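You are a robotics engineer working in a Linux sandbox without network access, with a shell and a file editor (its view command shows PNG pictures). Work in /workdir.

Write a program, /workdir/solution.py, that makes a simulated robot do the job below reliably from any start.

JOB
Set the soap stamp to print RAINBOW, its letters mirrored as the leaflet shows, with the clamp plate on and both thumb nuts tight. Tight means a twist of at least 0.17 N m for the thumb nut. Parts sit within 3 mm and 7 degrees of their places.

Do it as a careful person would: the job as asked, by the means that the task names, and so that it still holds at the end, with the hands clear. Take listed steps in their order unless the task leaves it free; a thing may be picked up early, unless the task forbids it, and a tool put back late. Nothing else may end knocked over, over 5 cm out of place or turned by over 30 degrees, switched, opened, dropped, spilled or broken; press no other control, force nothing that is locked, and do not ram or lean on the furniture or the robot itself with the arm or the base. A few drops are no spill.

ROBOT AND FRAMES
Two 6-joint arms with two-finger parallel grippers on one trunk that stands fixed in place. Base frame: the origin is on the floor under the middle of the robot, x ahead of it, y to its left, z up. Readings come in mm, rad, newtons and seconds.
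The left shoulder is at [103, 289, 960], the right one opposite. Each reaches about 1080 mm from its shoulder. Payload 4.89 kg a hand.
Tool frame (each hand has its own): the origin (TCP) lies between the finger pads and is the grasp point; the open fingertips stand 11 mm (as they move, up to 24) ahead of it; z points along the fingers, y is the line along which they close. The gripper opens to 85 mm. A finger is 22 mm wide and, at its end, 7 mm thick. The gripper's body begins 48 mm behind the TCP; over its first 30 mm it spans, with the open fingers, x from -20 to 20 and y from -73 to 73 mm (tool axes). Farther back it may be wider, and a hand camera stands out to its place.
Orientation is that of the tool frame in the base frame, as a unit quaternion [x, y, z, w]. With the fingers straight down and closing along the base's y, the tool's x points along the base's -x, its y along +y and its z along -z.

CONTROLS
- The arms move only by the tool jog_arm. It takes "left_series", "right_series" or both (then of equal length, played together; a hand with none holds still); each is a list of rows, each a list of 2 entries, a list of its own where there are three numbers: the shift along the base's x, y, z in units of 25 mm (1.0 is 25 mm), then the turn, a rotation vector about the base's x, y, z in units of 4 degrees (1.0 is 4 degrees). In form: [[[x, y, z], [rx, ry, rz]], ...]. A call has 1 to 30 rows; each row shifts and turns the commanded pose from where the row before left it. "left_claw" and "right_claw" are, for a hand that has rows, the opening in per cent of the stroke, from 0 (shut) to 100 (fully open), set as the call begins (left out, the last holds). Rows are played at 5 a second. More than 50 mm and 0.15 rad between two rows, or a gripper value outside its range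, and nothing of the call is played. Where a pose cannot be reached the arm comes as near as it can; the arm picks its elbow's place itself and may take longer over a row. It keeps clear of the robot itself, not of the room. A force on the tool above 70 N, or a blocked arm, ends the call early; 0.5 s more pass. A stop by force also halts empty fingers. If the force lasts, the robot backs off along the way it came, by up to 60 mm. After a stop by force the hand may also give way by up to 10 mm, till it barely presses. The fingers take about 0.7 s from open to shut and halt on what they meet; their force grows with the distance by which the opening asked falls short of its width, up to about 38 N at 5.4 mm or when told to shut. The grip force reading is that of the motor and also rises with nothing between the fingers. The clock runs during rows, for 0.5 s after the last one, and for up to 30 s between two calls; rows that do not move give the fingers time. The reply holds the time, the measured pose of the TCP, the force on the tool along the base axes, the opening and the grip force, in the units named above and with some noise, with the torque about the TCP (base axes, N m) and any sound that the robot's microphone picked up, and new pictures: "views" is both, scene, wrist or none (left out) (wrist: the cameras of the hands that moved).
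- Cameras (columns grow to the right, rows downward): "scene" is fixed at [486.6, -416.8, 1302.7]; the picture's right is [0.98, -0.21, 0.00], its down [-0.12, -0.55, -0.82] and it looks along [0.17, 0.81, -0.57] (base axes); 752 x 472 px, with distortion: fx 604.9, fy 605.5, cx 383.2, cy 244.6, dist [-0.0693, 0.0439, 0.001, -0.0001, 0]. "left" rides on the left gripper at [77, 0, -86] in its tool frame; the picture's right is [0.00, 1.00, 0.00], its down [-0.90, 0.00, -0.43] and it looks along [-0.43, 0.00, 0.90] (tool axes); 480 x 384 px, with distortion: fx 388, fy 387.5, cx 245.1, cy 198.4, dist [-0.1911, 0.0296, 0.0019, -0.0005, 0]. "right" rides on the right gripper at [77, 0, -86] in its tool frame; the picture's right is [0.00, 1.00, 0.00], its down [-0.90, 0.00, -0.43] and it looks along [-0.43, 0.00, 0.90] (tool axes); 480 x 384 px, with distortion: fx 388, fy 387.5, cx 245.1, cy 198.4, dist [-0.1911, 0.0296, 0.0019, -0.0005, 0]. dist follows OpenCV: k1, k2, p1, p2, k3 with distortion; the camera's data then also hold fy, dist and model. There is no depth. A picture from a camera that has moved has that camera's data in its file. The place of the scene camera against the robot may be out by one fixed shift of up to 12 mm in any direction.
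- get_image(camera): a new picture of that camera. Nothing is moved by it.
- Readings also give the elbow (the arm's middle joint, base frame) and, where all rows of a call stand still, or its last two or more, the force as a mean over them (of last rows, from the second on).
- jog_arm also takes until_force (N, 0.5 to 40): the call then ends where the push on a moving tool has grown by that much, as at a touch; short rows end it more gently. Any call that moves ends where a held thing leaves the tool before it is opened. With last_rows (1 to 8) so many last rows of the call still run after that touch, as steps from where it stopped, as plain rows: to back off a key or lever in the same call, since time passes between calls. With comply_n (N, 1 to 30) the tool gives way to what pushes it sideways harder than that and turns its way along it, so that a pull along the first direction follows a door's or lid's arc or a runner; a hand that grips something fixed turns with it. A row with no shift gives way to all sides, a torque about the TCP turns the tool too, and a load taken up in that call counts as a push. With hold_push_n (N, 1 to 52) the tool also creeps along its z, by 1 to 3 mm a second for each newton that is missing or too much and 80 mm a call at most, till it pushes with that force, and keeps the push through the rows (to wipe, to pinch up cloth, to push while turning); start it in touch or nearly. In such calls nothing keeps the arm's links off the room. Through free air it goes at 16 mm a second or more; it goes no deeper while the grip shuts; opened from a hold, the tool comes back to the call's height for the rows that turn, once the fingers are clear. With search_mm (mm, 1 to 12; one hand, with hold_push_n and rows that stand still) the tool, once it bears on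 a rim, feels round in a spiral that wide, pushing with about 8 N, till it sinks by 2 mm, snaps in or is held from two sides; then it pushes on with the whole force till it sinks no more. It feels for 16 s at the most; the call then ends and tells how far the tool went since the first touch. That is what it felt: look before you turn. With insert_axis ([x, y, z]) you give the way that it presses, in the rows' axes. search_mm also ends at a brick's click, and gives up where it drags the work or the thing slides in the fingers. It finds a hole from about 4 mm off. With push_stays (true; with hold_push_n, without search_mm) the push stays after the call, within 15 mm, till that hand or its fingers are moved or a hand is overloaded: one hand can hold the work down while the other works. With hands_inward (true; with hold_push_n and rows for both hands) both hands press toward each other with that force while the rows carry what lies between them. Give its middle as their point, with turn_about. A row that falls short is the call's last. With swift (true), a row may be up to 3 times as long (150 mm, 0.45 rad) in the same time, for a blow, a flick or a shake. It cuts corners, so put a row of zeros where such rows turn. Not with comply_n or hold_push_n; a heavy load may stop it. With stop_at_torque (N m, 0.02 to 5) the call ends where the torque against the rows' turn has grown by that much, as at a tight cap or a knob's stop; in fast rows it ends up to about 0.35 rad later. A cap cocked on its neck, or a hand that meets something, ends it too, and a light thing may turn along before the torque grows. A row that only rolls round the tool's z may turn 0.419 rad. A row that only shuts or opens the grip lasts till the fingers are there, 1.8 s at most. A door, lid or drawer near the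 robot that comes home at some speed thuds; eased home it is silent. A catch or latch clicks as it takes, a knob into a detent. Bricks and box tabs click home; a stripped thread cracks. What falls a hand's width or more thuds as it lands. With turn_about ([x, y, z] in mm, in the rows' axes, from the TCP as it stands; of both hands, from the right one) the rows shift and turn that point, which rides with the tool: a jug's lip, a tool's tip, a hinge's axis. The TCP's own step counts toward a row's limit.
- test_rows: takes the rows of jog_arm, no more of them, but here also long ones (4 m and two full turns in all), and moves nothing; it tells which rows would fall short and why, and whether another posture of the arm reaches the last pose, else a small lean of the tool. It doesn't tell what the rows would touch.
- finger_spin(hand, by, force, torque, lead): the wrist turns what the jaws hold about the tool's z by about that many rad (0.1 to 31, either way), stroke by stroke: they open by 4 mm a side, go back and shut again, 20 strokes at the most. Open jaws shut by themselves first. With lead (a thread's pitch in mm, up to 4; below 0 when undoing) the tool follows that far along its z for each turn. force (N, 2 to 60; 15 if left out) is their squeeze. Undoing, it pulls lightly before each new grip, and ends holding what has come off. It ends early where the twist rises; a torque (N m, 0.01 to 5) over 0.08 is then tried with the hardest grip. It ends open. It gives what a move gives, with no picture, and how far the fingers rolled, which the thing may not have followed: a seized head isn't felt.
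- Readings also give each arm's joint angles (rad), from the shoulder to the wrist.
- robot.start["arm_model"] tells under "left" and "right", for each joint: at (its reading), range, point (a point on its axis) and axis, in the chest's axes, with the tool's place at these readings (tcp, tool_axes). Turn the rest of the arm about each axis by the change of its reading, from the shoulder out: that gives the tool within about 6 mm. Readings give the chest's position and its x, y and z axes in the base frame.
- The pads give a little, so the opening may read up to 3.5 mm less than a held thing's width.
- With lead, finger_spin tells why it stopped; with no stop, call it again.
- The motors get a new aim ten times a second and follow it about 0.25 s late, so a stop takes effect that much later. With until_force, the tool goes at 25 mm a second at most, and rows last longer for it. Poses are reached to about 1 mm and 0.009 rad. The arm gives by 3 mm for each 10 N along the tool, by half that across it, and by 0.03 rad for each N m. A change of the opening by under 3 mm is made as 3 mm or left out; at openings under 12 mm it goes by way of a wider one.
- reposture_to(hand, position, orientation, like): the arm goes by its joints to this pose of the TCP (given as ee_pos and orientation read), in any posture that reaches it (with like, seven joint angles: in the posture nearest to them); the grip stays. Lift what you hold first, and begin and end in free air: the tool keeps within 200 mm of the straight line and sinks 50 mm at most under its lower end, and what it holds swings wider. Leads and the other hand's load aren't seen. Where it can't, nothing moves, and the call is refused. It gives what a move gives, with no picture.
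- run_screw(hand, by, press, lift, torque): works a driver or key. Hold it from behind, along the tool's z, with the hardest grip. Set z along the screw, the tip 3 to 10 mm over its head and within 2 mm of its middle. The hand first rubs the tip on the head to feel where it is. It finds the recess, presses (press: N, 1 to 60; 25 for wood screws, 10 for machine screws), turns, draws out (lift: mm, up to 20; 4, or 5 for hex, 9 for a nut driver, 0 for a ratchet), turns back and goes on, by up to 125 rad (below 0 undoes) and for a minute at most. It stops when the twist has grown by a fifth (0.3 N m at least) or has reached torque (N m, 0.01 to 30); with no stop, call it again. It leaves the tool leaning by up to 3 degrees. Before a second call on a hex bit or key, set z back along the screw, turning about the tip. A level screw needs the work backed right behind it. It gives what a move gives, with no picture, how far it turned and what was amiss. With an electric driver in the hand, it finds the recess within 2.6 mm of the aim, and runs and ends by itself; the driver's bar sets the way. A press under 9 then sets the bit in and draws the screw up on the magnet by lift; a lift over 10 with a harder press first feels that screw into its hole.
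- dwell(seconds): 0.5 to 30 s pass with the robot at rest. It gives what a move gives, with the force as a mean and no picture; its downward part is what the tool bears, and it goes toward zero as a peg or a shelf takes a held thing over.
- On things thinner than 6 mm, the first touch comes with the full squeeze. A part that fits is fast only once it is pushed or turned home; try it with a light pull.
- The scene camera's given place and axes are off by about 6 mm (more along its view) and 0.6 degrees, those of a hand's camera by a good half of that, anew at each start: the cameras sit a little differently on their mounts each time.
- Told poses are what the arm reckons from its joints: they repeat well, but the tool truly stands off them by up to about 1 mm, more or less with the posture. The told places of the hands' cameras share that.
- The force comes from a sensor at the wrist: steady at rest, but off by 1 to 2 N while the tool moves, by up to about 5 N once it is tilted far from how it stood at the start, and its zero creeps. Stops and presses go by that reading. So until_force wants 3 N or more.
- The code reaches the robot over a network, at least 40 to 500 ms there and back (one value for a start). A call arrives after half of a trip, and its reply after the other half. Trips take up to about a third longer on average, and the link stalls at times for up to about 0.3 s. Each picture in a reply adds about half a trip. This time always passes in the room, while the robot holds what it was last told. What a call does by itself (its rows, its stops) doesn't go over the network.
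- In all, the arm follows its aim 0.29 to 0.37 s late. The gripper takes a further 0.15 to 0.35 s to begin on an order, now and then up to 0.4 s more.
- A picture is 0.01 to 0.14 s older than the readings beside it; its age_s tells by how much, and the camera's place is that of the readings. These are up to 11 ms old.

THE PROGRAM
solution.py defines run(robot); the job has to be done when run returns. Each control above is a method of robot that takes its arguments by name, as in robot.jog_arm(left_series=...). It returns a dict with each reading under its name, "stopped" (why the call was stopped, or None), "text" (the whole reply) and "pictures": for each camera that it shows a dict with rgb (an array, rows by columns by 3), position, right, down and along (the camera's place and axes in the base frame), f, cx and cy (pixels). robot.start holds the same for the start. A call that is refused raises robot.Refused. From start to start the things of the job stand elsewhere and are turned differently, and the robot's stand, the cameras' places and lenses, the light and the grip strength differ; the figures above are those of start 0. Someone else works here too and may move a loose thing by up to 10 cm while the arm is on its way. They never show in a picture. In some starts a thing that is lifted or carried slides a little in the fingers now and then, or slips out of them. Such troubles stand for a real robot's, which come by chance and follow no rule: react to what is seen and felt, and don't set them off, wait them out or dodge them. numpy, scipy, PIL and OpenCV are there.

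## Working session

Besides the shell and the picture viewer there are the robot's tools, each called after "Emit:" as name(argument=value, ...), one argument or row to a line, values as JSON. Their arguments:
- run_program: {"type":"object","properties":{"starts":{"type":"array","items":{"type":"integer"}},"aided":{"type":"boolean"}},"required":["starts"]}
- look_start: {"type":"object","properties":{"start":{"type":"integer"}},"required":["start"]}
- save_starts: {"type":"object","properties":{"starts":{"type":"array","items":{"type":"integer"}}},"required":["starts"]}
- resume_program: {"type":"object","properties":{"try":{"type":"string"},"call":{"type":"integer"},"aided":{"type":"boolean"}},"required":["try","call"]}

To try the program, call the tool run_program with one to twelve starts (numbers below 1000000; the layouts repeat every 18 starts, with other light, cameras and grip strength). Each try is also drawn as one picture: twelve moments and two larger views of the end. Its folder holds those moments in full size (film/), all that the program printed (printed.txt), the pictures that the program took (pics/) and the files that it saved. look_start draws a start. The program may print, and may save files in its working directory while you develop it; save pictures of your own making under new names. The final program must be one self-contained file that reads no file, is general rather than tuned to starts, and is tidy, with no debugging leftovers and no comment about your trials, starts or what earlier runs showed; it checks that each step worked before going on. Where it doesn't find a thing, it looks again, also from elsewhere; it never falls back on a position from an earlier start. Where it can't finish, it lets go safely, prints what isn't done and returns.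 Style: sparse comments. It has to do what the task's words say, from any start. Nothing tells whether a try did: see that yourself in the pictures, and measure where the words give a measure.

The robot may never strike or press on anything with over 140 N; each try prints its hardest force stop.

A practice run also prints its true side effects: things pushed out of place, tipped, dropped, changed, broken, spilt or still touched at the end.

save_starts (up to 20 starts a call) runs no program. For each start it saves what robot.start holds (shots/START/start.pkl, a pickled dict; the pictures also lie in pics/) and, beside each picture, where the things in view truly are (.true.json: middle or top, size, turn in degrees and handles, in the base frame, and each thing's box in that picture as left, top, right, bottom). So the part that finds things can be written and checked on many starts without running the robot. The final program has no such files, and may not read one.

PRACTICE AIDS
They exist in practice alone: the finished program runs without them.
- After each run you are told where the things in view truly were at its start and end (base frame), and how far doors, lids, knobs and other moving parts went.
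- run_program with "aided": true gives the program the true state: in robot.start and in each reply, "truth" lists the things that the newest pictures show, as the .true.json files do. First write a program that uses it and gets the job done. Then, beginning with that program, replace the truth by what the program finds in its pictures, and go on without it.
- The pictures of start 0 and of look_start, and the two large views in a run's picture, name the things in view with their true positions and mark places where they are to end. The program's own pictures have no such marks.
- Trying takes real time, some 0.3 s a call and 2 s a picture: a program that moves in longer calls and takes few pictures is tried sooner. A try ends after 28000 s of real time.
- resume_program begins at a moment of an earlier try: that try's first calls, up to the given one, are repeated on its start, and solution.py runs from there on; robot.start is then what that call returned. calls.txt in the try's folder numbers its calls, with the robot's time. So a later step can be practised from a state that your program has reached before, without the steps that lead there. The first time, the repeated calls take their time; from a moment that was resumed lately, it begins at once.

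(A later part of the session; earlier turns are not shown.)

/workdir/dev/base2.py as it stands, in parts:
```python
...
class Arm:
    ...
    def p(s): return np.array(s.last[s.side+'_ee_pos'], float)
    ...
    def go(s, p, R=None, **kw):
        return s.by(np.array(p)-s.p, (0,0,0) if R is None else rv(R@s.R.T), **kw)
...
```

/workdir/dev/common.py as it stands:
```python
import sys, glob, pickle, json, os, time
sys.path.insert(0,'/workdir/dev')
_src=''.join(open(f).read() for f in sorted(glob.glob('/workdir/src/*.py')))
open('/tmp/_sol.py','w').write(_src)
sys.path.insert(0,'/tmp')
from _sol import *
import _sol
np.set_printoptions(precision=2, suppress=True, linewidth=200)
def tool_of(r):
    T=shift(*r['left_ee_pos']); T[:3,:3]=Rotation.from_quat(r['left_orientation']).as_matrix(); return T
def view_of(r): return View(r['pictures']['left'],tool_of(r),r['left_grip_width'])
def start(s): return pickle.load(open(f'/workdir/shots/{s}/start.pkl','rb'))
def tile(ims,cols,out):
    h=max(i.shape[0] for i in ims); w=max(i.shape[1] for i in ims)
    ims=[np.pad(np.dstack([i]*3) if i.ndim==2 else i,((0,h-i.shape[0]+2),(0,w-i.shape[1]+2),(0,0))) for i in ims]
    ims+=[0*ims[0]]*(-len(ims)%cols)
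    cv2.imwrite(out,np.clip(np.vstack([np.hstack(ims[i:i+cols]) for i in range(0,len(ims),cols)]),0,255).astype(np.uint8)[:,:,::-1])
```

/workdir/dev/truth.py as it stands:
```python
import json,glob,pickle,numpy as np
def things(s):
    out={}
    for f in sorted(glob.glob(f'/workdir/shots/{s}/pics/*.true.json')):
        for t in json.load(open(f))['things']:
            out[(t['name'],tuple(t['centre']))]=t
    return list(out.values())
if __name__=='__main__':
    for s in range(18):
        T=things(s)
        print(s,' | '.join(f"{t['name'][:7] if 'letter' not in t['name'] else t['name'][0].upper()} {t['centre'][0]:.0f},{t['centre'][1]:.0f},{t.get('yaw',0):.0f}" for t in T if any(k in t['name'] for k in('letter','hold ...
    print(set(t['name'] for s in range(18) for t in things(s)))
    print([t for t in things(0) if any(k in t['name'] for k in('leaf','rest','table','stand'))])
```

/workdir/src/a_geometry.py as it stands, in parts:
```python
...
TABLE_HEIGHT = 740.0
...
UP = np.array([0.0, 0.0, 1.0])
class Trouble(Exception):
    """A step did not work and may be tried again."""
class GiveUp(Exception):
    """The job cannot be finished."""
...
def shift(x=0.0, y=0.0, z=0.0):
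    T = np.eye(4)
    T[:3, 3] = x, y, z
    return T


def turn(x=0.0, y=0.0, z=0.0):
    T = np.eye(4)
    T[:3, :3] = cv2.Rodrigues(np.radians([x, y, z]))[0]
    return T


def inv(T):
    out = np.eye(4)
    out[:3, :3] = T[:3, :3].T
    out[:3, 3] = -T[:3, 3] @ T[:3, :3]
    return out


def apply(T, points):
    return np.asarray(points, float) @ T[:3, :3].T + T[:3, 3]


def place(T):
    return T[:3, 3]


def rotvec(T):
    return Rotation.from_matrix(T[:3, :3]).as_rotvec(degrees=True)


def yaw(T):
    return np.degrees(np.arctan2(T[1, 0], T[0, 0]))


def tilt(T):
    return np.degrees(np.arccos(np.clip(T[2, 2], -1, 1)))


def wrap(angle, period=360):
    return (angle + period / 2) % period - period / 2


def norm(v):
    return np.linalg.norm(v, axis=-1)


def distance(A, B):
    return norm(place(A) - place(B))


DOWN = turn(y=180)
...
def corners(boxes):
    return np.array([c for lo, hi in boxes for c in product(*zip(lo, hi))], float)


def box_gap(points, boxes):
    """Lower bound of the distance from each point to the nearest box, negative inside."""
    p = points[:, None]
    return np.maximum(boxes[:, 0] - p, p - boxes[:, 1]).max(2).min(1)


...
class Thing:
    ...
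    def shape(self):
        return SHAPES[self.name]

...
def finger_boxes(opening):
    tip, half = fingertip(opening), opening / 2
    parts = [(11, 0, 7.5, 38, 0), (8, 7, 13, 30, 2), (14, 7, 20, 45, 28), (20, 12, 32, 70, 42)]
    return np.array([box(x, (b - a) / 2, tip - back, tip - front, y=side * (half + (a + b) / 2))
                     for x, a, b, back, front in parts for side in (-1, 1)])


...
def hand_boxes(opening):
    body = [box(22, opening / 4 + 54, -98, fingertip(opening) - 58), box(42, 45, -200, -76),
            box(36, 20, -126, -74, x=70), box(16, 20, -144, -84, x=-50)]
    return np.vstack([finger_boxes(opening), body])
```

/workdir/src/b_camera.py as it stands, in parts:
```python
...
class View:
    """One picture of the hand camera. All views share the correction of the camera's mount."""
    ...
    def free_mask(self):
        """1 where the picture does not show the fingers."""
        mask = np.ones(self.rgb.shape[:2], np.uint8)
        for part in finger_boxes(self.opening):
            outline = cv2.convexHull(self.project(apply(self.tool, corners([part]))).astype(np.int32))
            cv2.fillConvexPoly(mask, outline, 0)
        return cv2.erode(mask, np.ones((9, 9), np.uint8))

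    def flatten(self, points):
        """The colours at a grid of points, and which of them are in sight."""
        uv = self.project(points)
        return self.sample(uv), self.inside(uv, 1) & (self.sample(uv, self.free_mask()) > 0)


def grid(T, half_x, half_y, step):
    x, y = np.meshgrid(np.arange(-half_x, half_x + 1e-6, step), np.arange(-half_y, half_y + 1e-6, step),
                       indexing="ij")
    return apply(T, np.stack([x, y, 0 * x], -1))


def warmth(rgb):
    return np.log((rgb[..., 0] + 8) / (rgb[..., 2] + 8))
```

View /workdir/view/a.png

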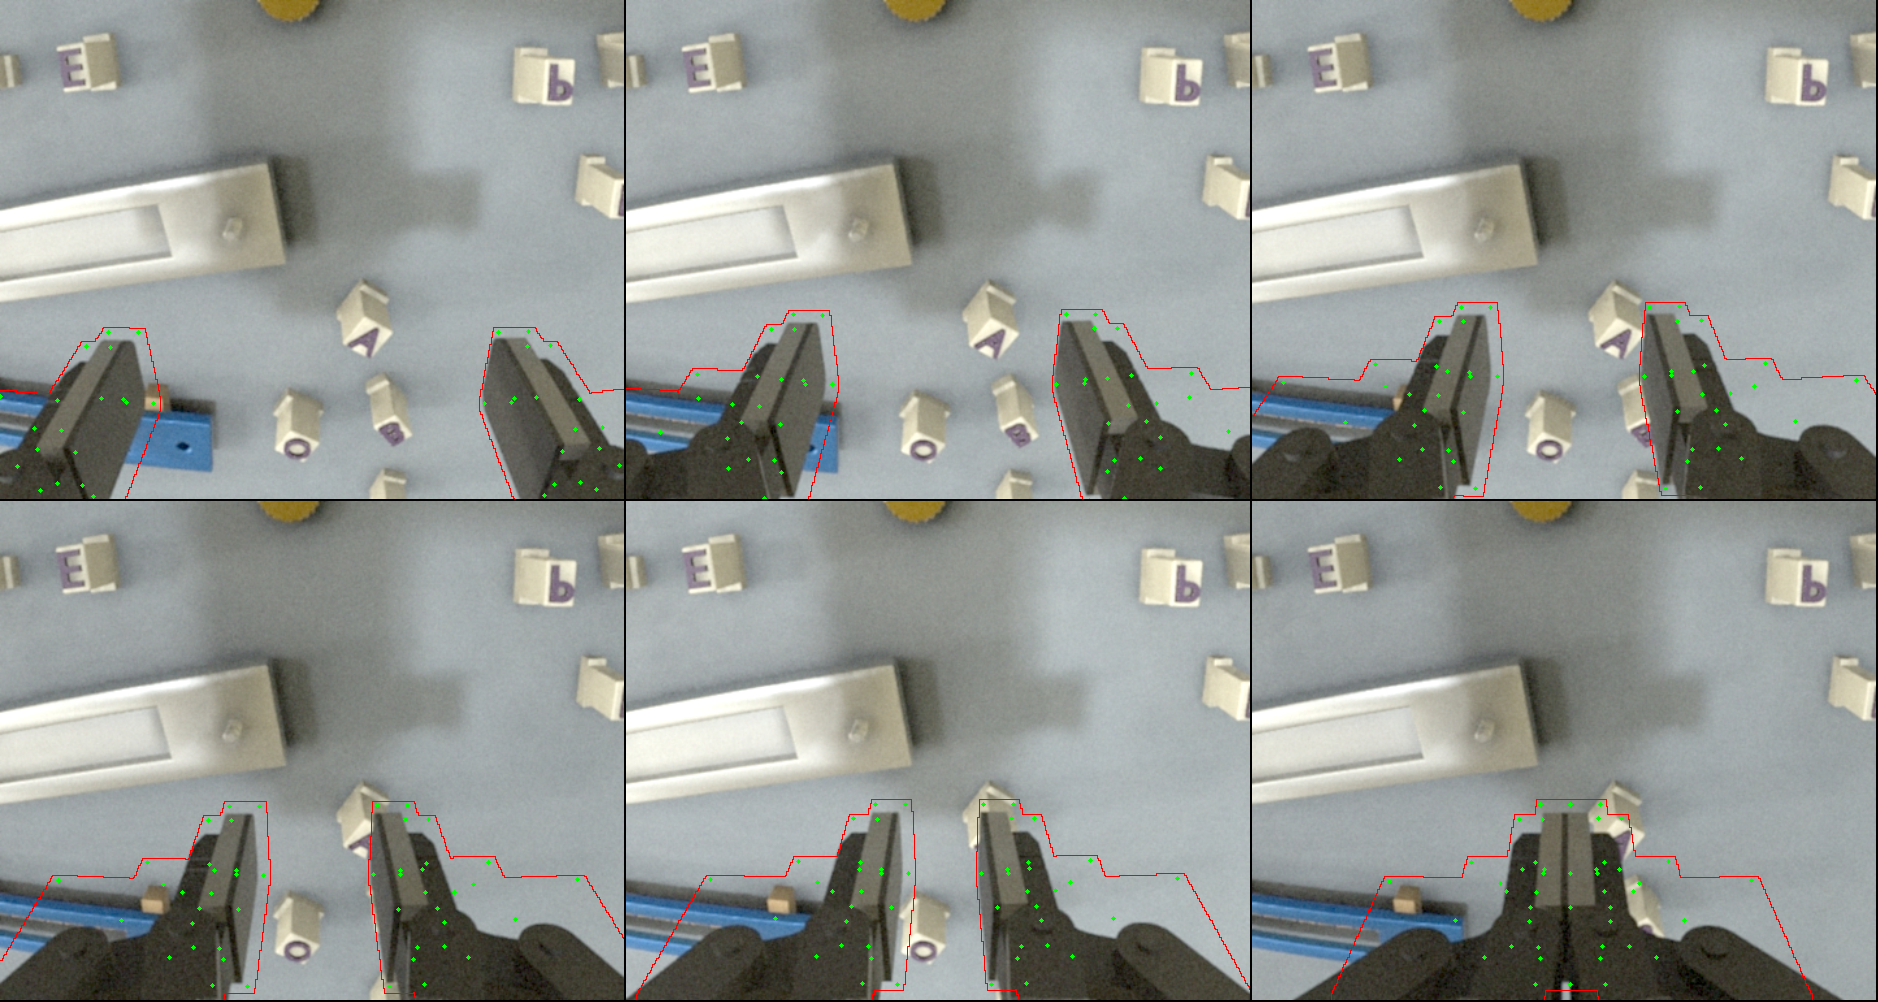

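```bash
cd /workdir; df -h . | tail -1; python3 - <<'E'
s=open('/workdir/src/a_geometry.py').read()
s=s.replace("parts = [(11, 0, 7.5, 38, 0), (8, 7, 13, 30, 2), (14, 7, 20, 45, 28), (20, 12, 32, 70, 42)]","parts = [(11, 0, 7.5, 38, 0), (8, 7, 14, 45, 4), (12, 7, 36, 64, 39), (14, 20, 44, 85, 50)]")
open('/workdir/src/a_geometry.py','w').write(s)
E
cat > src/d_arm.py <<'E'


# The arm

STILL = [[0.0, 0.0, 0.0], [0.0, 0.0, 0.0]]


def row(step, rotation=(0, 0, 0)):
    return [[float(s) / 25 for s in step], [float(r) / 4 for r in rotation]]


def attitude(heading, lean=(0, 0)):
    """The hand pointing down, turned to a heading and then leant by a rotation vector about x and y."""
    return turn(*lean) @ turn(z=heading) @ DOWN


class Arm:
    def __init__(self, robot):
        self.robot, self.reading = robot, robot.start
        model = robot.start["arm_model"]["left"]
        point = np.array(model["point"], float) + robot.start["chest position"]
        tcp = np.array(model["tcp"], float) + robot.start["chest position"]
        across, along = np.array(model["axis"][1]), np.array(model["tool_axes"][2])
        self.base = point[0]
        self.hand_length = (tcp - point[5]) @ along
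        self.wrist_length = norm(tcp - self.hand_length * along - point[5])
        self.offset = (self.base - point[5]) @ across
        self.wrist_offset = (point[4] - point[5]) @ across
        self.reach = norm(np.cross(point[3] - point[1], across)) + norm(np.cross(point[4] - point[3], across))
        self.roll_limit = np.degrees(model["range"][6][1]) - 6

    @property
    def pose(self):
        T = shift(*self.reading["left_ee_pos"])
        T[:3, :3] = Rotation.from_quat(self.reading["left_orientation"]).as_matrix()
        return T

    @property
    def opening(self):
        return float(self.reading["left_grip_width"])

    @property
    def force(self):
        return np.array(self.reading.get("left_mean force", self.reading["left_contact_force"]), float)

    def bearing(self, T):
        """The direction of the arm's plane."""
        x, y, _ = place(T) - self.hand_length * T[:3, 2] - self.base
        return np.arctan2(y, x) + np.arcsin(min(1, self.offset / np.hypot(x, y)))

    def wrist(self, T):
        """The middles of the wrist's joints and of the forearm, or None where the arm cannot go."""
        angle, along = self.bearing(T), T[:3, 2]
        across = np.array([-np.sin(angle), np.cos(angle), 0])
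        link = np.cross(along, across)
        if norm(link) < 0.4:
            return None
        link /= norm(link)
        last = place(T) - self.hand_length * along
        middle = last - self.wrist_length * link
        first = middle + self.wrist_offset * across
        roll = np.degrees(np.arccos(np.clip(-T[:3, 0] @ link, -1, 1)))
        if not 230 < norm(first - self.base) < self.reach - 12 or roll > self.roll_limit:
            return None
        return np.array([first, middle, last, (first + middle) / 2])

    def split(self, T):
        """Heading and lean of a pose; the heading is counted so that the wrist never passes its stop."""
        axis = np.cross(-UP, T[:3, 2])
        lean = axis[:2] / max(norm(axis), 1e-9) * (180 - tilt(T))
        bearing = np.degrees(self.bearing(T))
        return bearing + wrap(yaw(inv(turn(*lean)) @ T @ DOWN) - bearing), lean

    def between(self, A, B, step=36.0, angle=7.5):
        """The poses of an even motion from A to B, without A."""
        (heading, lean), (heading_to, lean_to) = self.split(A), self.split(B)
        swing = np.hypot(heading_to - heading, norm(lean_to - lean))
        count = max(1, int(np.ceil(max(distance(A, B) / step, swing / angle))))
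        return [shift(*(place(A) + t * (place(B) - place(A))))
                @ attitude(heading + t * (heading_to - heading), lean + t * (lean_to - lean))
                for t in np.arange(1, count + 1) / count]

    def jog(self, rows, opening=None, **options):
        """Plays the rows; tells why the call was stopped, if it was."""
        if opening is not None:
            options["left_claw"] = float(np.clip(opening / 85 * 100, 0, 100))
        self.reading = self.robot.jog_arm(left_series=rows, **options)
        return self.reading["stopped"]

    def follow(self, poses, opening=None, picture=False):
        starts = [self.pose] + poses[:-1]
        rows = [row(place(B) - place(A), rotvec(B @ inv(A))) for A, B in zip(starts, poses)]
        rows += [STILL] * (2 if picture else 1)
        for first in range(0, len(rows), 30):
            views = "wrist" if picture and first + 30 >= len(rows) else "none"
            stopped = self.jog(rows[first:first + 30], opening if first == 0 else None, views=views)
            if stopped:
                raise Trouble(f"a move was stopped: {stopped}")

    def view(self):
        if "left" not in (self.reading.get("pictures") or {}):
            self.reading = {**self.reading, "pictures": self.robot.get_image(camera="left")["pictures"]}
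        return View(self.reading["pictures"]["left"], self.pose, self.opening)
E
cat > src/c_room.py <<'E'


# The room

def table_tone(view):
    """The warmth of the table top: the coolest colour that fills a good part of the picture."""
    values = cv2.GaussianBlur(warmth(view.rgb), (0, 0), 1.5)[view.free_mask() > 0]
    levels = np.arange(-1, 1, 0.01)
    share = np.array([np.mean(abs(values - level) < 0.04) for level in levels])
    first = levels[np.argmax(share > min(0.05, share.max() / 2))]
    return float(np.median(values[abs(values - first - 0.04) < 0.08]))


class Room:
    """The table's top and edges. The wall stands at its left edge and the leaflet leans back at its far side."""

    def __init__(self, view):
        self.top, self.tone = TABLE_HEIGHT, table_tone(view)
        self.measure([view])

    def measure(self, views):
        cells = grid(shift(750, 300, self.top), 540, 600, 3)
        seen, cool = np.zeros((2,) + cells.shape[:2], np.float32)
        for view in views:
            rgb, valid = view.flatten(cells)
            seen += valid
            cool += valid & (cv2.blur(warmth(rgb), (3, 3)) < self.tone + 0.14)
        mask = cv2.morphologyEx((cool > 0.4 * seen).astype(np.uint8), cv2.MORPH_OPEN, np.ones((7, 7), np.uint8))
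        count, labels, stats, _ = cv2.connectedComponentsWithStats(mask)
        if count < 2:
            raise GiveUp("the table is not in sight")
        table = labels == 1 + np.argmax(stats[1:, cv2.CC_STAT_AREA])
        x, y = cells[:, 0, 0], cells[0, :, 1]
        columns = np.flatnonzero(table.sum(0) > 10)
        self.right, self.left = y[columns[0]], y[columns[-1]]
        self.front = np.median(x[table.argmax(0)[columns]])
        self.back = np.percentile(x[::-1][table[::-1].argmax(0)[columns]], 20)

    def holds(self, point, margin=0.0):
        return (self.front + margin < point[0] < self.back - margin
                and self.right + margin < point[1] < self.left - margin)

    def gap(self, points):
        x, y, height = points[:, 0], points[:, 1], points[:, 2] - self.top
        beside = np.minimum(np.maximum(y - self.right + 5, height - 25), np.maximum(y - self.right + 70, height - 130))
        leaflet = 0.82 * (self.back + 0.7 * height - x) - 8
        return min(height.min(), (self.left - y).min(), leaflet.min(), beside.min())
E
cat > dev/t1.py <<'E'
from common import *
from truth import things
for s in range(18):
    v=view_of(start(s)); r=Room(v); P=[t for t in things(s) if t['name'][:2] in('p ','e ')][0]; p=np.array(P['centre'])+([7,188,0] if P['name'][0]=='e' else 0)
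    print(s,round(r.tone,3),r.front-p[0],r.left-p[1],r.right-p[1],r.back-p[0])
import types
a=Arm(types.SimpleNamespace(start=start(0))); print({k:v for k,v in a.__dict__.items() if k not in('robot','reading')}); print(a.wrist(a.pose), a.split(a.pose))
E
python3 dev/t1.py
```

```text
/dev/vda        252G  1.6G   80G   2% /
0 -0.076 -60.0 198.0 -288.0 315.0
1 0.03 -61.0 197.0 -379.0 173.0
2 -0.036 -64.0 204.0 -228.0 57.80000000000007
3 -0.079 -58.0 197.0 -262.0 173.0
4 -0.094 -64.0 206.0 -370.0 132.20000000000005
5 -0.082 -66.0 202.0 -329.0 72.0
6 0.023 -60.0 202.0 -311.0 180.60000000000002
7 -0.053 -64.0 205.0 -191.0 87.20000000000005
8 -0.086 -64.0 197.0 -382.0 141.79999999999995
9 0.01 -68.0 200.0 -310.0 286.0
10 -0.055 -58.0 201.0 -225.0 2.0
11 -0.036 -63.0 200.0 -379.0 196.79999999999995
12 0.01 -61.0 206.0 -151.0 167.0
13 -0.005 -66.0 201.0 -165.0 138.0
14 -0.054 -60.0 209.0 -304.0 186.60000000000002
15 -0.081 -63.0 194.0 -361.0 210.0
16 -0.075 -66.0 203.0 -370.0 190.20000000000005
17 -0.055 -58.0 203.0 -250.0 159.80000000000052
{'base': array([ 60., 420., 960.]), 'hand_length': np.float64(242.05264999999991), 'wrist_length': np.float64(100.04318705113734), 'offset': np.float64(134.0141), 'wrist_offset': np.float64(126.99906000000003), 'reach': np.float64(817.1163635238613), 'roll_limit': np.float64(169.00021824019274)}
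[[ 314.16  496.6  1279.05]
 [ 354.01  376.01 1279.05]
 [ 449.    407.4  1279.05]
 [ 334.09  436.3  1279.05]] (np.float64(-1.0658141036401503e-14), array([ 0., -0.]))
```

```bash
cd /workdir; cat > src/f_planner.py <<'E'


# Planning

CAMERA = np.array([77.0, 0.0, -86.0])
LEANS = [(0.0, 0.0)] + [(size * np.cos(a), size * np.sin(a)) for size in (12, 24) for a in np.arange(8) * np.pi / 4]


@lru_cache(None)
def hand_corners(opening):
    return corners(hand_boxes(opening))


class Planner:
    """Keeps the hand, its load and the wrist clear of the room and of the known things."""

    def __init__(self, arm, room, things):
        self.arm, self.room, self.things = arm, room, things

    def clearance(self, tool, opening, load=None, skip=()):
        """Room to spare at a pose, negative where it is too tight. load: points of a held thing in the tool frame."""
        wrist = self.arm.wrist(tool)
        if wrist is None:
            return -100.0
        opening = int(round(opening))
        points = apply(tool, hand_corners(opening))
        gap = min(self.room.gap(wrist) - 58, self.room.gap(points) - 0.5)
        if load is not None:
            points = np.vstack([points, apply(tool, load)])
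            gap = min(gap, self.room.gap(points[-len(load):]) + 1)
        low, high = points.min(0) - 10, points.max(0) + 10
        back = inv(tool)
        for thing in self.things:
            hull = apply(thing.pose, thing.shape.hull)
            if thing in skip or (hull.min(0) > high).any() or (hull.max(0) < low).any():
                continue
            gap = min(gap, box_gap(apply(back, hull), hand_boxes(opening)).min() - 2,
                      box_gap(apply(inv(thing.pose), points), thing.shape.boxes).min() - 2)
        return gap

    def free(self, tool, opening, load=None, skip=()):
        return self.clearance(tool, opening, load, skip) >= 0

    def hub(self, heading=0.0):
        return shift(self.room.front + 90, self.room.left - 340, self.room.top + 150) @ attitude(heading)

    def route(self, goal, opening, load=None):
        """Poses that lead from where the hand is to the goal: straight, over a higher way, or by the table's middle."""
        start = self.arm.pose
        ways = [[]]
        for height in (100, 150):
            ways.append([shift(z=max(0, self.room.top + height - T[2, 3])) @ T for T in (start, goal)])
        headings = [self.arm.split(T)[0] for T in (start, goal)]
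        ways += [[ways[1][0], self.hub(headings[0]), self.hub(headings[1]), ways[1][1]],
                 [self.hub(headings[0]), self.hub(headings[1])]]
        least = min(0, self.clearance(start, opening, load) - 1)
        for way in ways:
            stops = [start] + way + [goal]
            legs = [(A, B) for A, B in zip(stops, stops[1:]) if abs(A - B).max() > 1e-6] or [(start, goal)]
            if all(self.clearance(T, opening, load) >= least for A, B in legs for T in self.arm.between(A, B, 10, 5)):
                return [T for A, B in legs for T in self.arm.between(A, B)]
        raise Trouble("no free way for the hand")

    def viewpoint(self, target, span, heading, lean=(0, 0), opening=85):
        """A free pose near the wished attitude whose camera sees the target from that distance."""
        sight = CAMERA + span * np.array([-np.sin(np.radians(20)), 0, np.cos(np.radians(20))])
        options = sorted(product(range(-180, 180, 30), LEANS), key=lambda o: abs(o[0]) / 4 + norm(o[1]))
        for swing, extra in options:
            T = shift(*target) @ attitude(heading + swing, np.add(lean, extra)) @ shift(*-sight)
            if self.clearance(T, opening) > 5:
                return T
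        return None
E
cat > dev/rec.py <<'E'


class _Rec:
    def __init__(s, robot):
        s._r = robot; s.log = []; s.start = robot.start; s.Refused = robot.Refused; s._add('start', {}, robot.start)
    def _add(s, name, kw, r):
        d = {k: v for k, v in r.items() if k != 'pictures'}
        d['pictures'] = {c: {k: (cv2.imencode('.png', np.asarray(v))[1] if k == 'rgb' else v) for k, v in p.items()} for c, p in (r.get('pictures') or {}).items() if c == 'left'}
        d['call'] = (name, kw); d['mount'] = View.mount.copy(); d['note'] = list(_NOTES); _NOTES.clear(); s.log.append(d)
    def __getattr__(s, name):
        f = getattr(s._r, name)
        def g(**kw):
            r = f(**kw); s._add(name, kw, r); return r
        return g
_NOTES = []
_run = run
def run(robot):
    import pickle
    np.set_printoptions(precision=2, suppress=True, linewidth=200)
    global _REC
    _REC = r = _Rec(robot)
    try: _run(r)
    finally: pickle.dump(r.log, open('log.pkl', 'wb'))
E
cat > dev/collect.py <<'E'


def run(robot):
    arm = Arm(robot); room = Room(arm.view()); room.back = room.front + 380; room.right = room.left - 600
    truth = {}
    def note():
        for t in arm.reading.get('truth', {}).get('things', []) if isinstance(arm.reading.get('truth'), dict) else arm.reading.get('truth') or []:
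            truth[(t['name'], round(t['centre'][0] / 15), round(t['centre'][1] / 15))] = t
    note()
    d = np.array([380, -380, 1080]) - robot.start['right_ee_pos']
    robot.jog_arm(right_series=[row(d / 14)] * 14)
    pl = Planner(arm, room, [])
    def look(T, opening):
        if T is None: print('no viewpoint'); return
        arm.follow(pl.route(T, opening), opening, picture=True); note(); return arm.view()
    views = []
    for x, y, h in [(90, 130, 30), (90, 300, 0), (90, 470, -30), (270, 470, -30), (270, 300, 0), (270, 130, 30)]:
        _NOTES.append('survey')
        views.append(look(pl.viewpoint((room.front + x, room.left - y, room.top), 310, h), 85))
    room.measure([v for v in views if v]); print('room', room.__dict__)
    H = [t for t in truth.values() if t['name'] == 'stamp holder'][0]['centre']
    for h, span, lean in [(-90, 210, (0, 0)), (0, 230, (15, 0)), (90, 210, (0, 0))]:
        _NOTES.append('calib')
        look(pl.viewpoint(H, span, h, lean), 85)
    done = []
    for t in list(truth.values()):
        if 'letter' in t['name'] or 'nut' in t['name'] or t['name'] == 'clamp plate':
            if any(norm(np.subtract(t['centre'], c)) < 10 for c in done): continue
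            done.append(t['centre'])
            _NOTES.append('close ' + t['name'])
            o = 52 if 'plate' in t['name'] else 30
            look(pl.viewpoint(t['centre'], 185, wrap(t['yaw'], 180), opening=o), o)
E
cat > build.sh <<'E'
#!/bin/bash
# usage: build.sh [extra files]; "final" = no recorder
cd /workdir
if [ "$1" = final ]; then cat src/*.py | grep -v '#DBG' > solution.py; else cat src/*.py "$@" dev/rec.py > solution.py; fi
python3 -m py_compile solution.py && wc -l solution.py
E
chmod +x build.sh; ./build.sh dev/collect.py
```

```text
562 solution.py
```

Emit:
run_program(
  starts=[17],
  aided=true,
)

```text
start 17: the program ran to its end; ended at 70 s after 22 calls; force stops 0; side effects: none; picture: runs/010_start17/film.png
truly, at the start (base frame, mm): stamp holder middle [575.0, 238.0, 758.0], turned -102.0 degrees; w letter block middle [628.0, 455.0, 758.0], turned -150.0 degrees; o letter block middle [488.0, 581.0, 758.0], turned 141.0 degrees; b letter block middle [493.0, 439.0, 758.0], turned -103.0 degrees; n letter block middle [630.0, 645.0, 758.0], turned 149.0 degrees; i letter block middle [753.0, 266.0, 758.0], turned -146.0 degrees; a letter block middle [649.0, 395.0, 758.0], turned -22.0 degrees; r letter block middle [562.0, 410.0, 758.0], turned -141.0 degrees; clamp plate middle [684.0, 249.0, 758.0], turned -83.0 degrees; thumb nut middle [487.0, 198.0, 747.0], turned -125.0 degrees; thumb nut middle [544.0, 564.0, 747.0], turned 116.0 degrees; p letter block middle [493.0, 496.0, 758.0], turned -87.0 degrees; lid middle [717.0, 0.0, 845.0], turned -20.0 degrees; purple dye bottle middle [717.0, 0.0, 805.0], turned -20.0 degrees; e letter block middle [486.0, 308.0, 758.0], turned -88.0 degrees; lid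 middle [768.0, 38.0, 845.0], turned -40.0 degrees
truly, at the end (base frame, mm): stamp holder middle [575.0, 238.0, 758.0], turned -102.0 degrees; w letter block middle [628.0, 455.0, 758.0], turned -150.0 degrees; o letter block middle [488.0, 581.0, 758.0], turned 141.0 degrees; n letter block middle [630.0, 645.0, 758.0], turned 149.0 degrees; i letter block middle [753.0, 266.0, 758.0], turned -146.0 degrees; a letter block middle [649.0, 395.0, 758.0], turned -22.0 degrees; clamp plate middle [684.0, 249.0, 758.0], turned -83.0 degrees; thumb nut middle [487.0, 198.0, 747.0], turned -125.0 degrees; thumb nut middle [544.0, 564.0, 747.0], turned 116.0 degrees; e letter block middle [486.0, 308.0, 758.0], turned -88.0 degrees; p letter block middle [493.0, 496.0, 758.0], turned -87.0 degrees; plate rest middle [684.0, 249.0, 747.0], turned -83.0 degrees; lid middle [717.0, 0.0, 845.0], turned -20.0 degrees; purple dye bottle middle [717.0, 0.0, 805.0], turned -20.0 degrees; lid middle [768.0, 38.0, 845.0], turned -40.0 degrees; red dye bottle middle [768.0, 38.0, 805.0], turned -40.0 degrees
room {'top': 740.0, 'tone': -0.054966893047094345, 'right': np.float64(114.0), 'left': np.float64(699.0), 'front': np.float64(435.0), 'back': np.float64(795.0)}
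```

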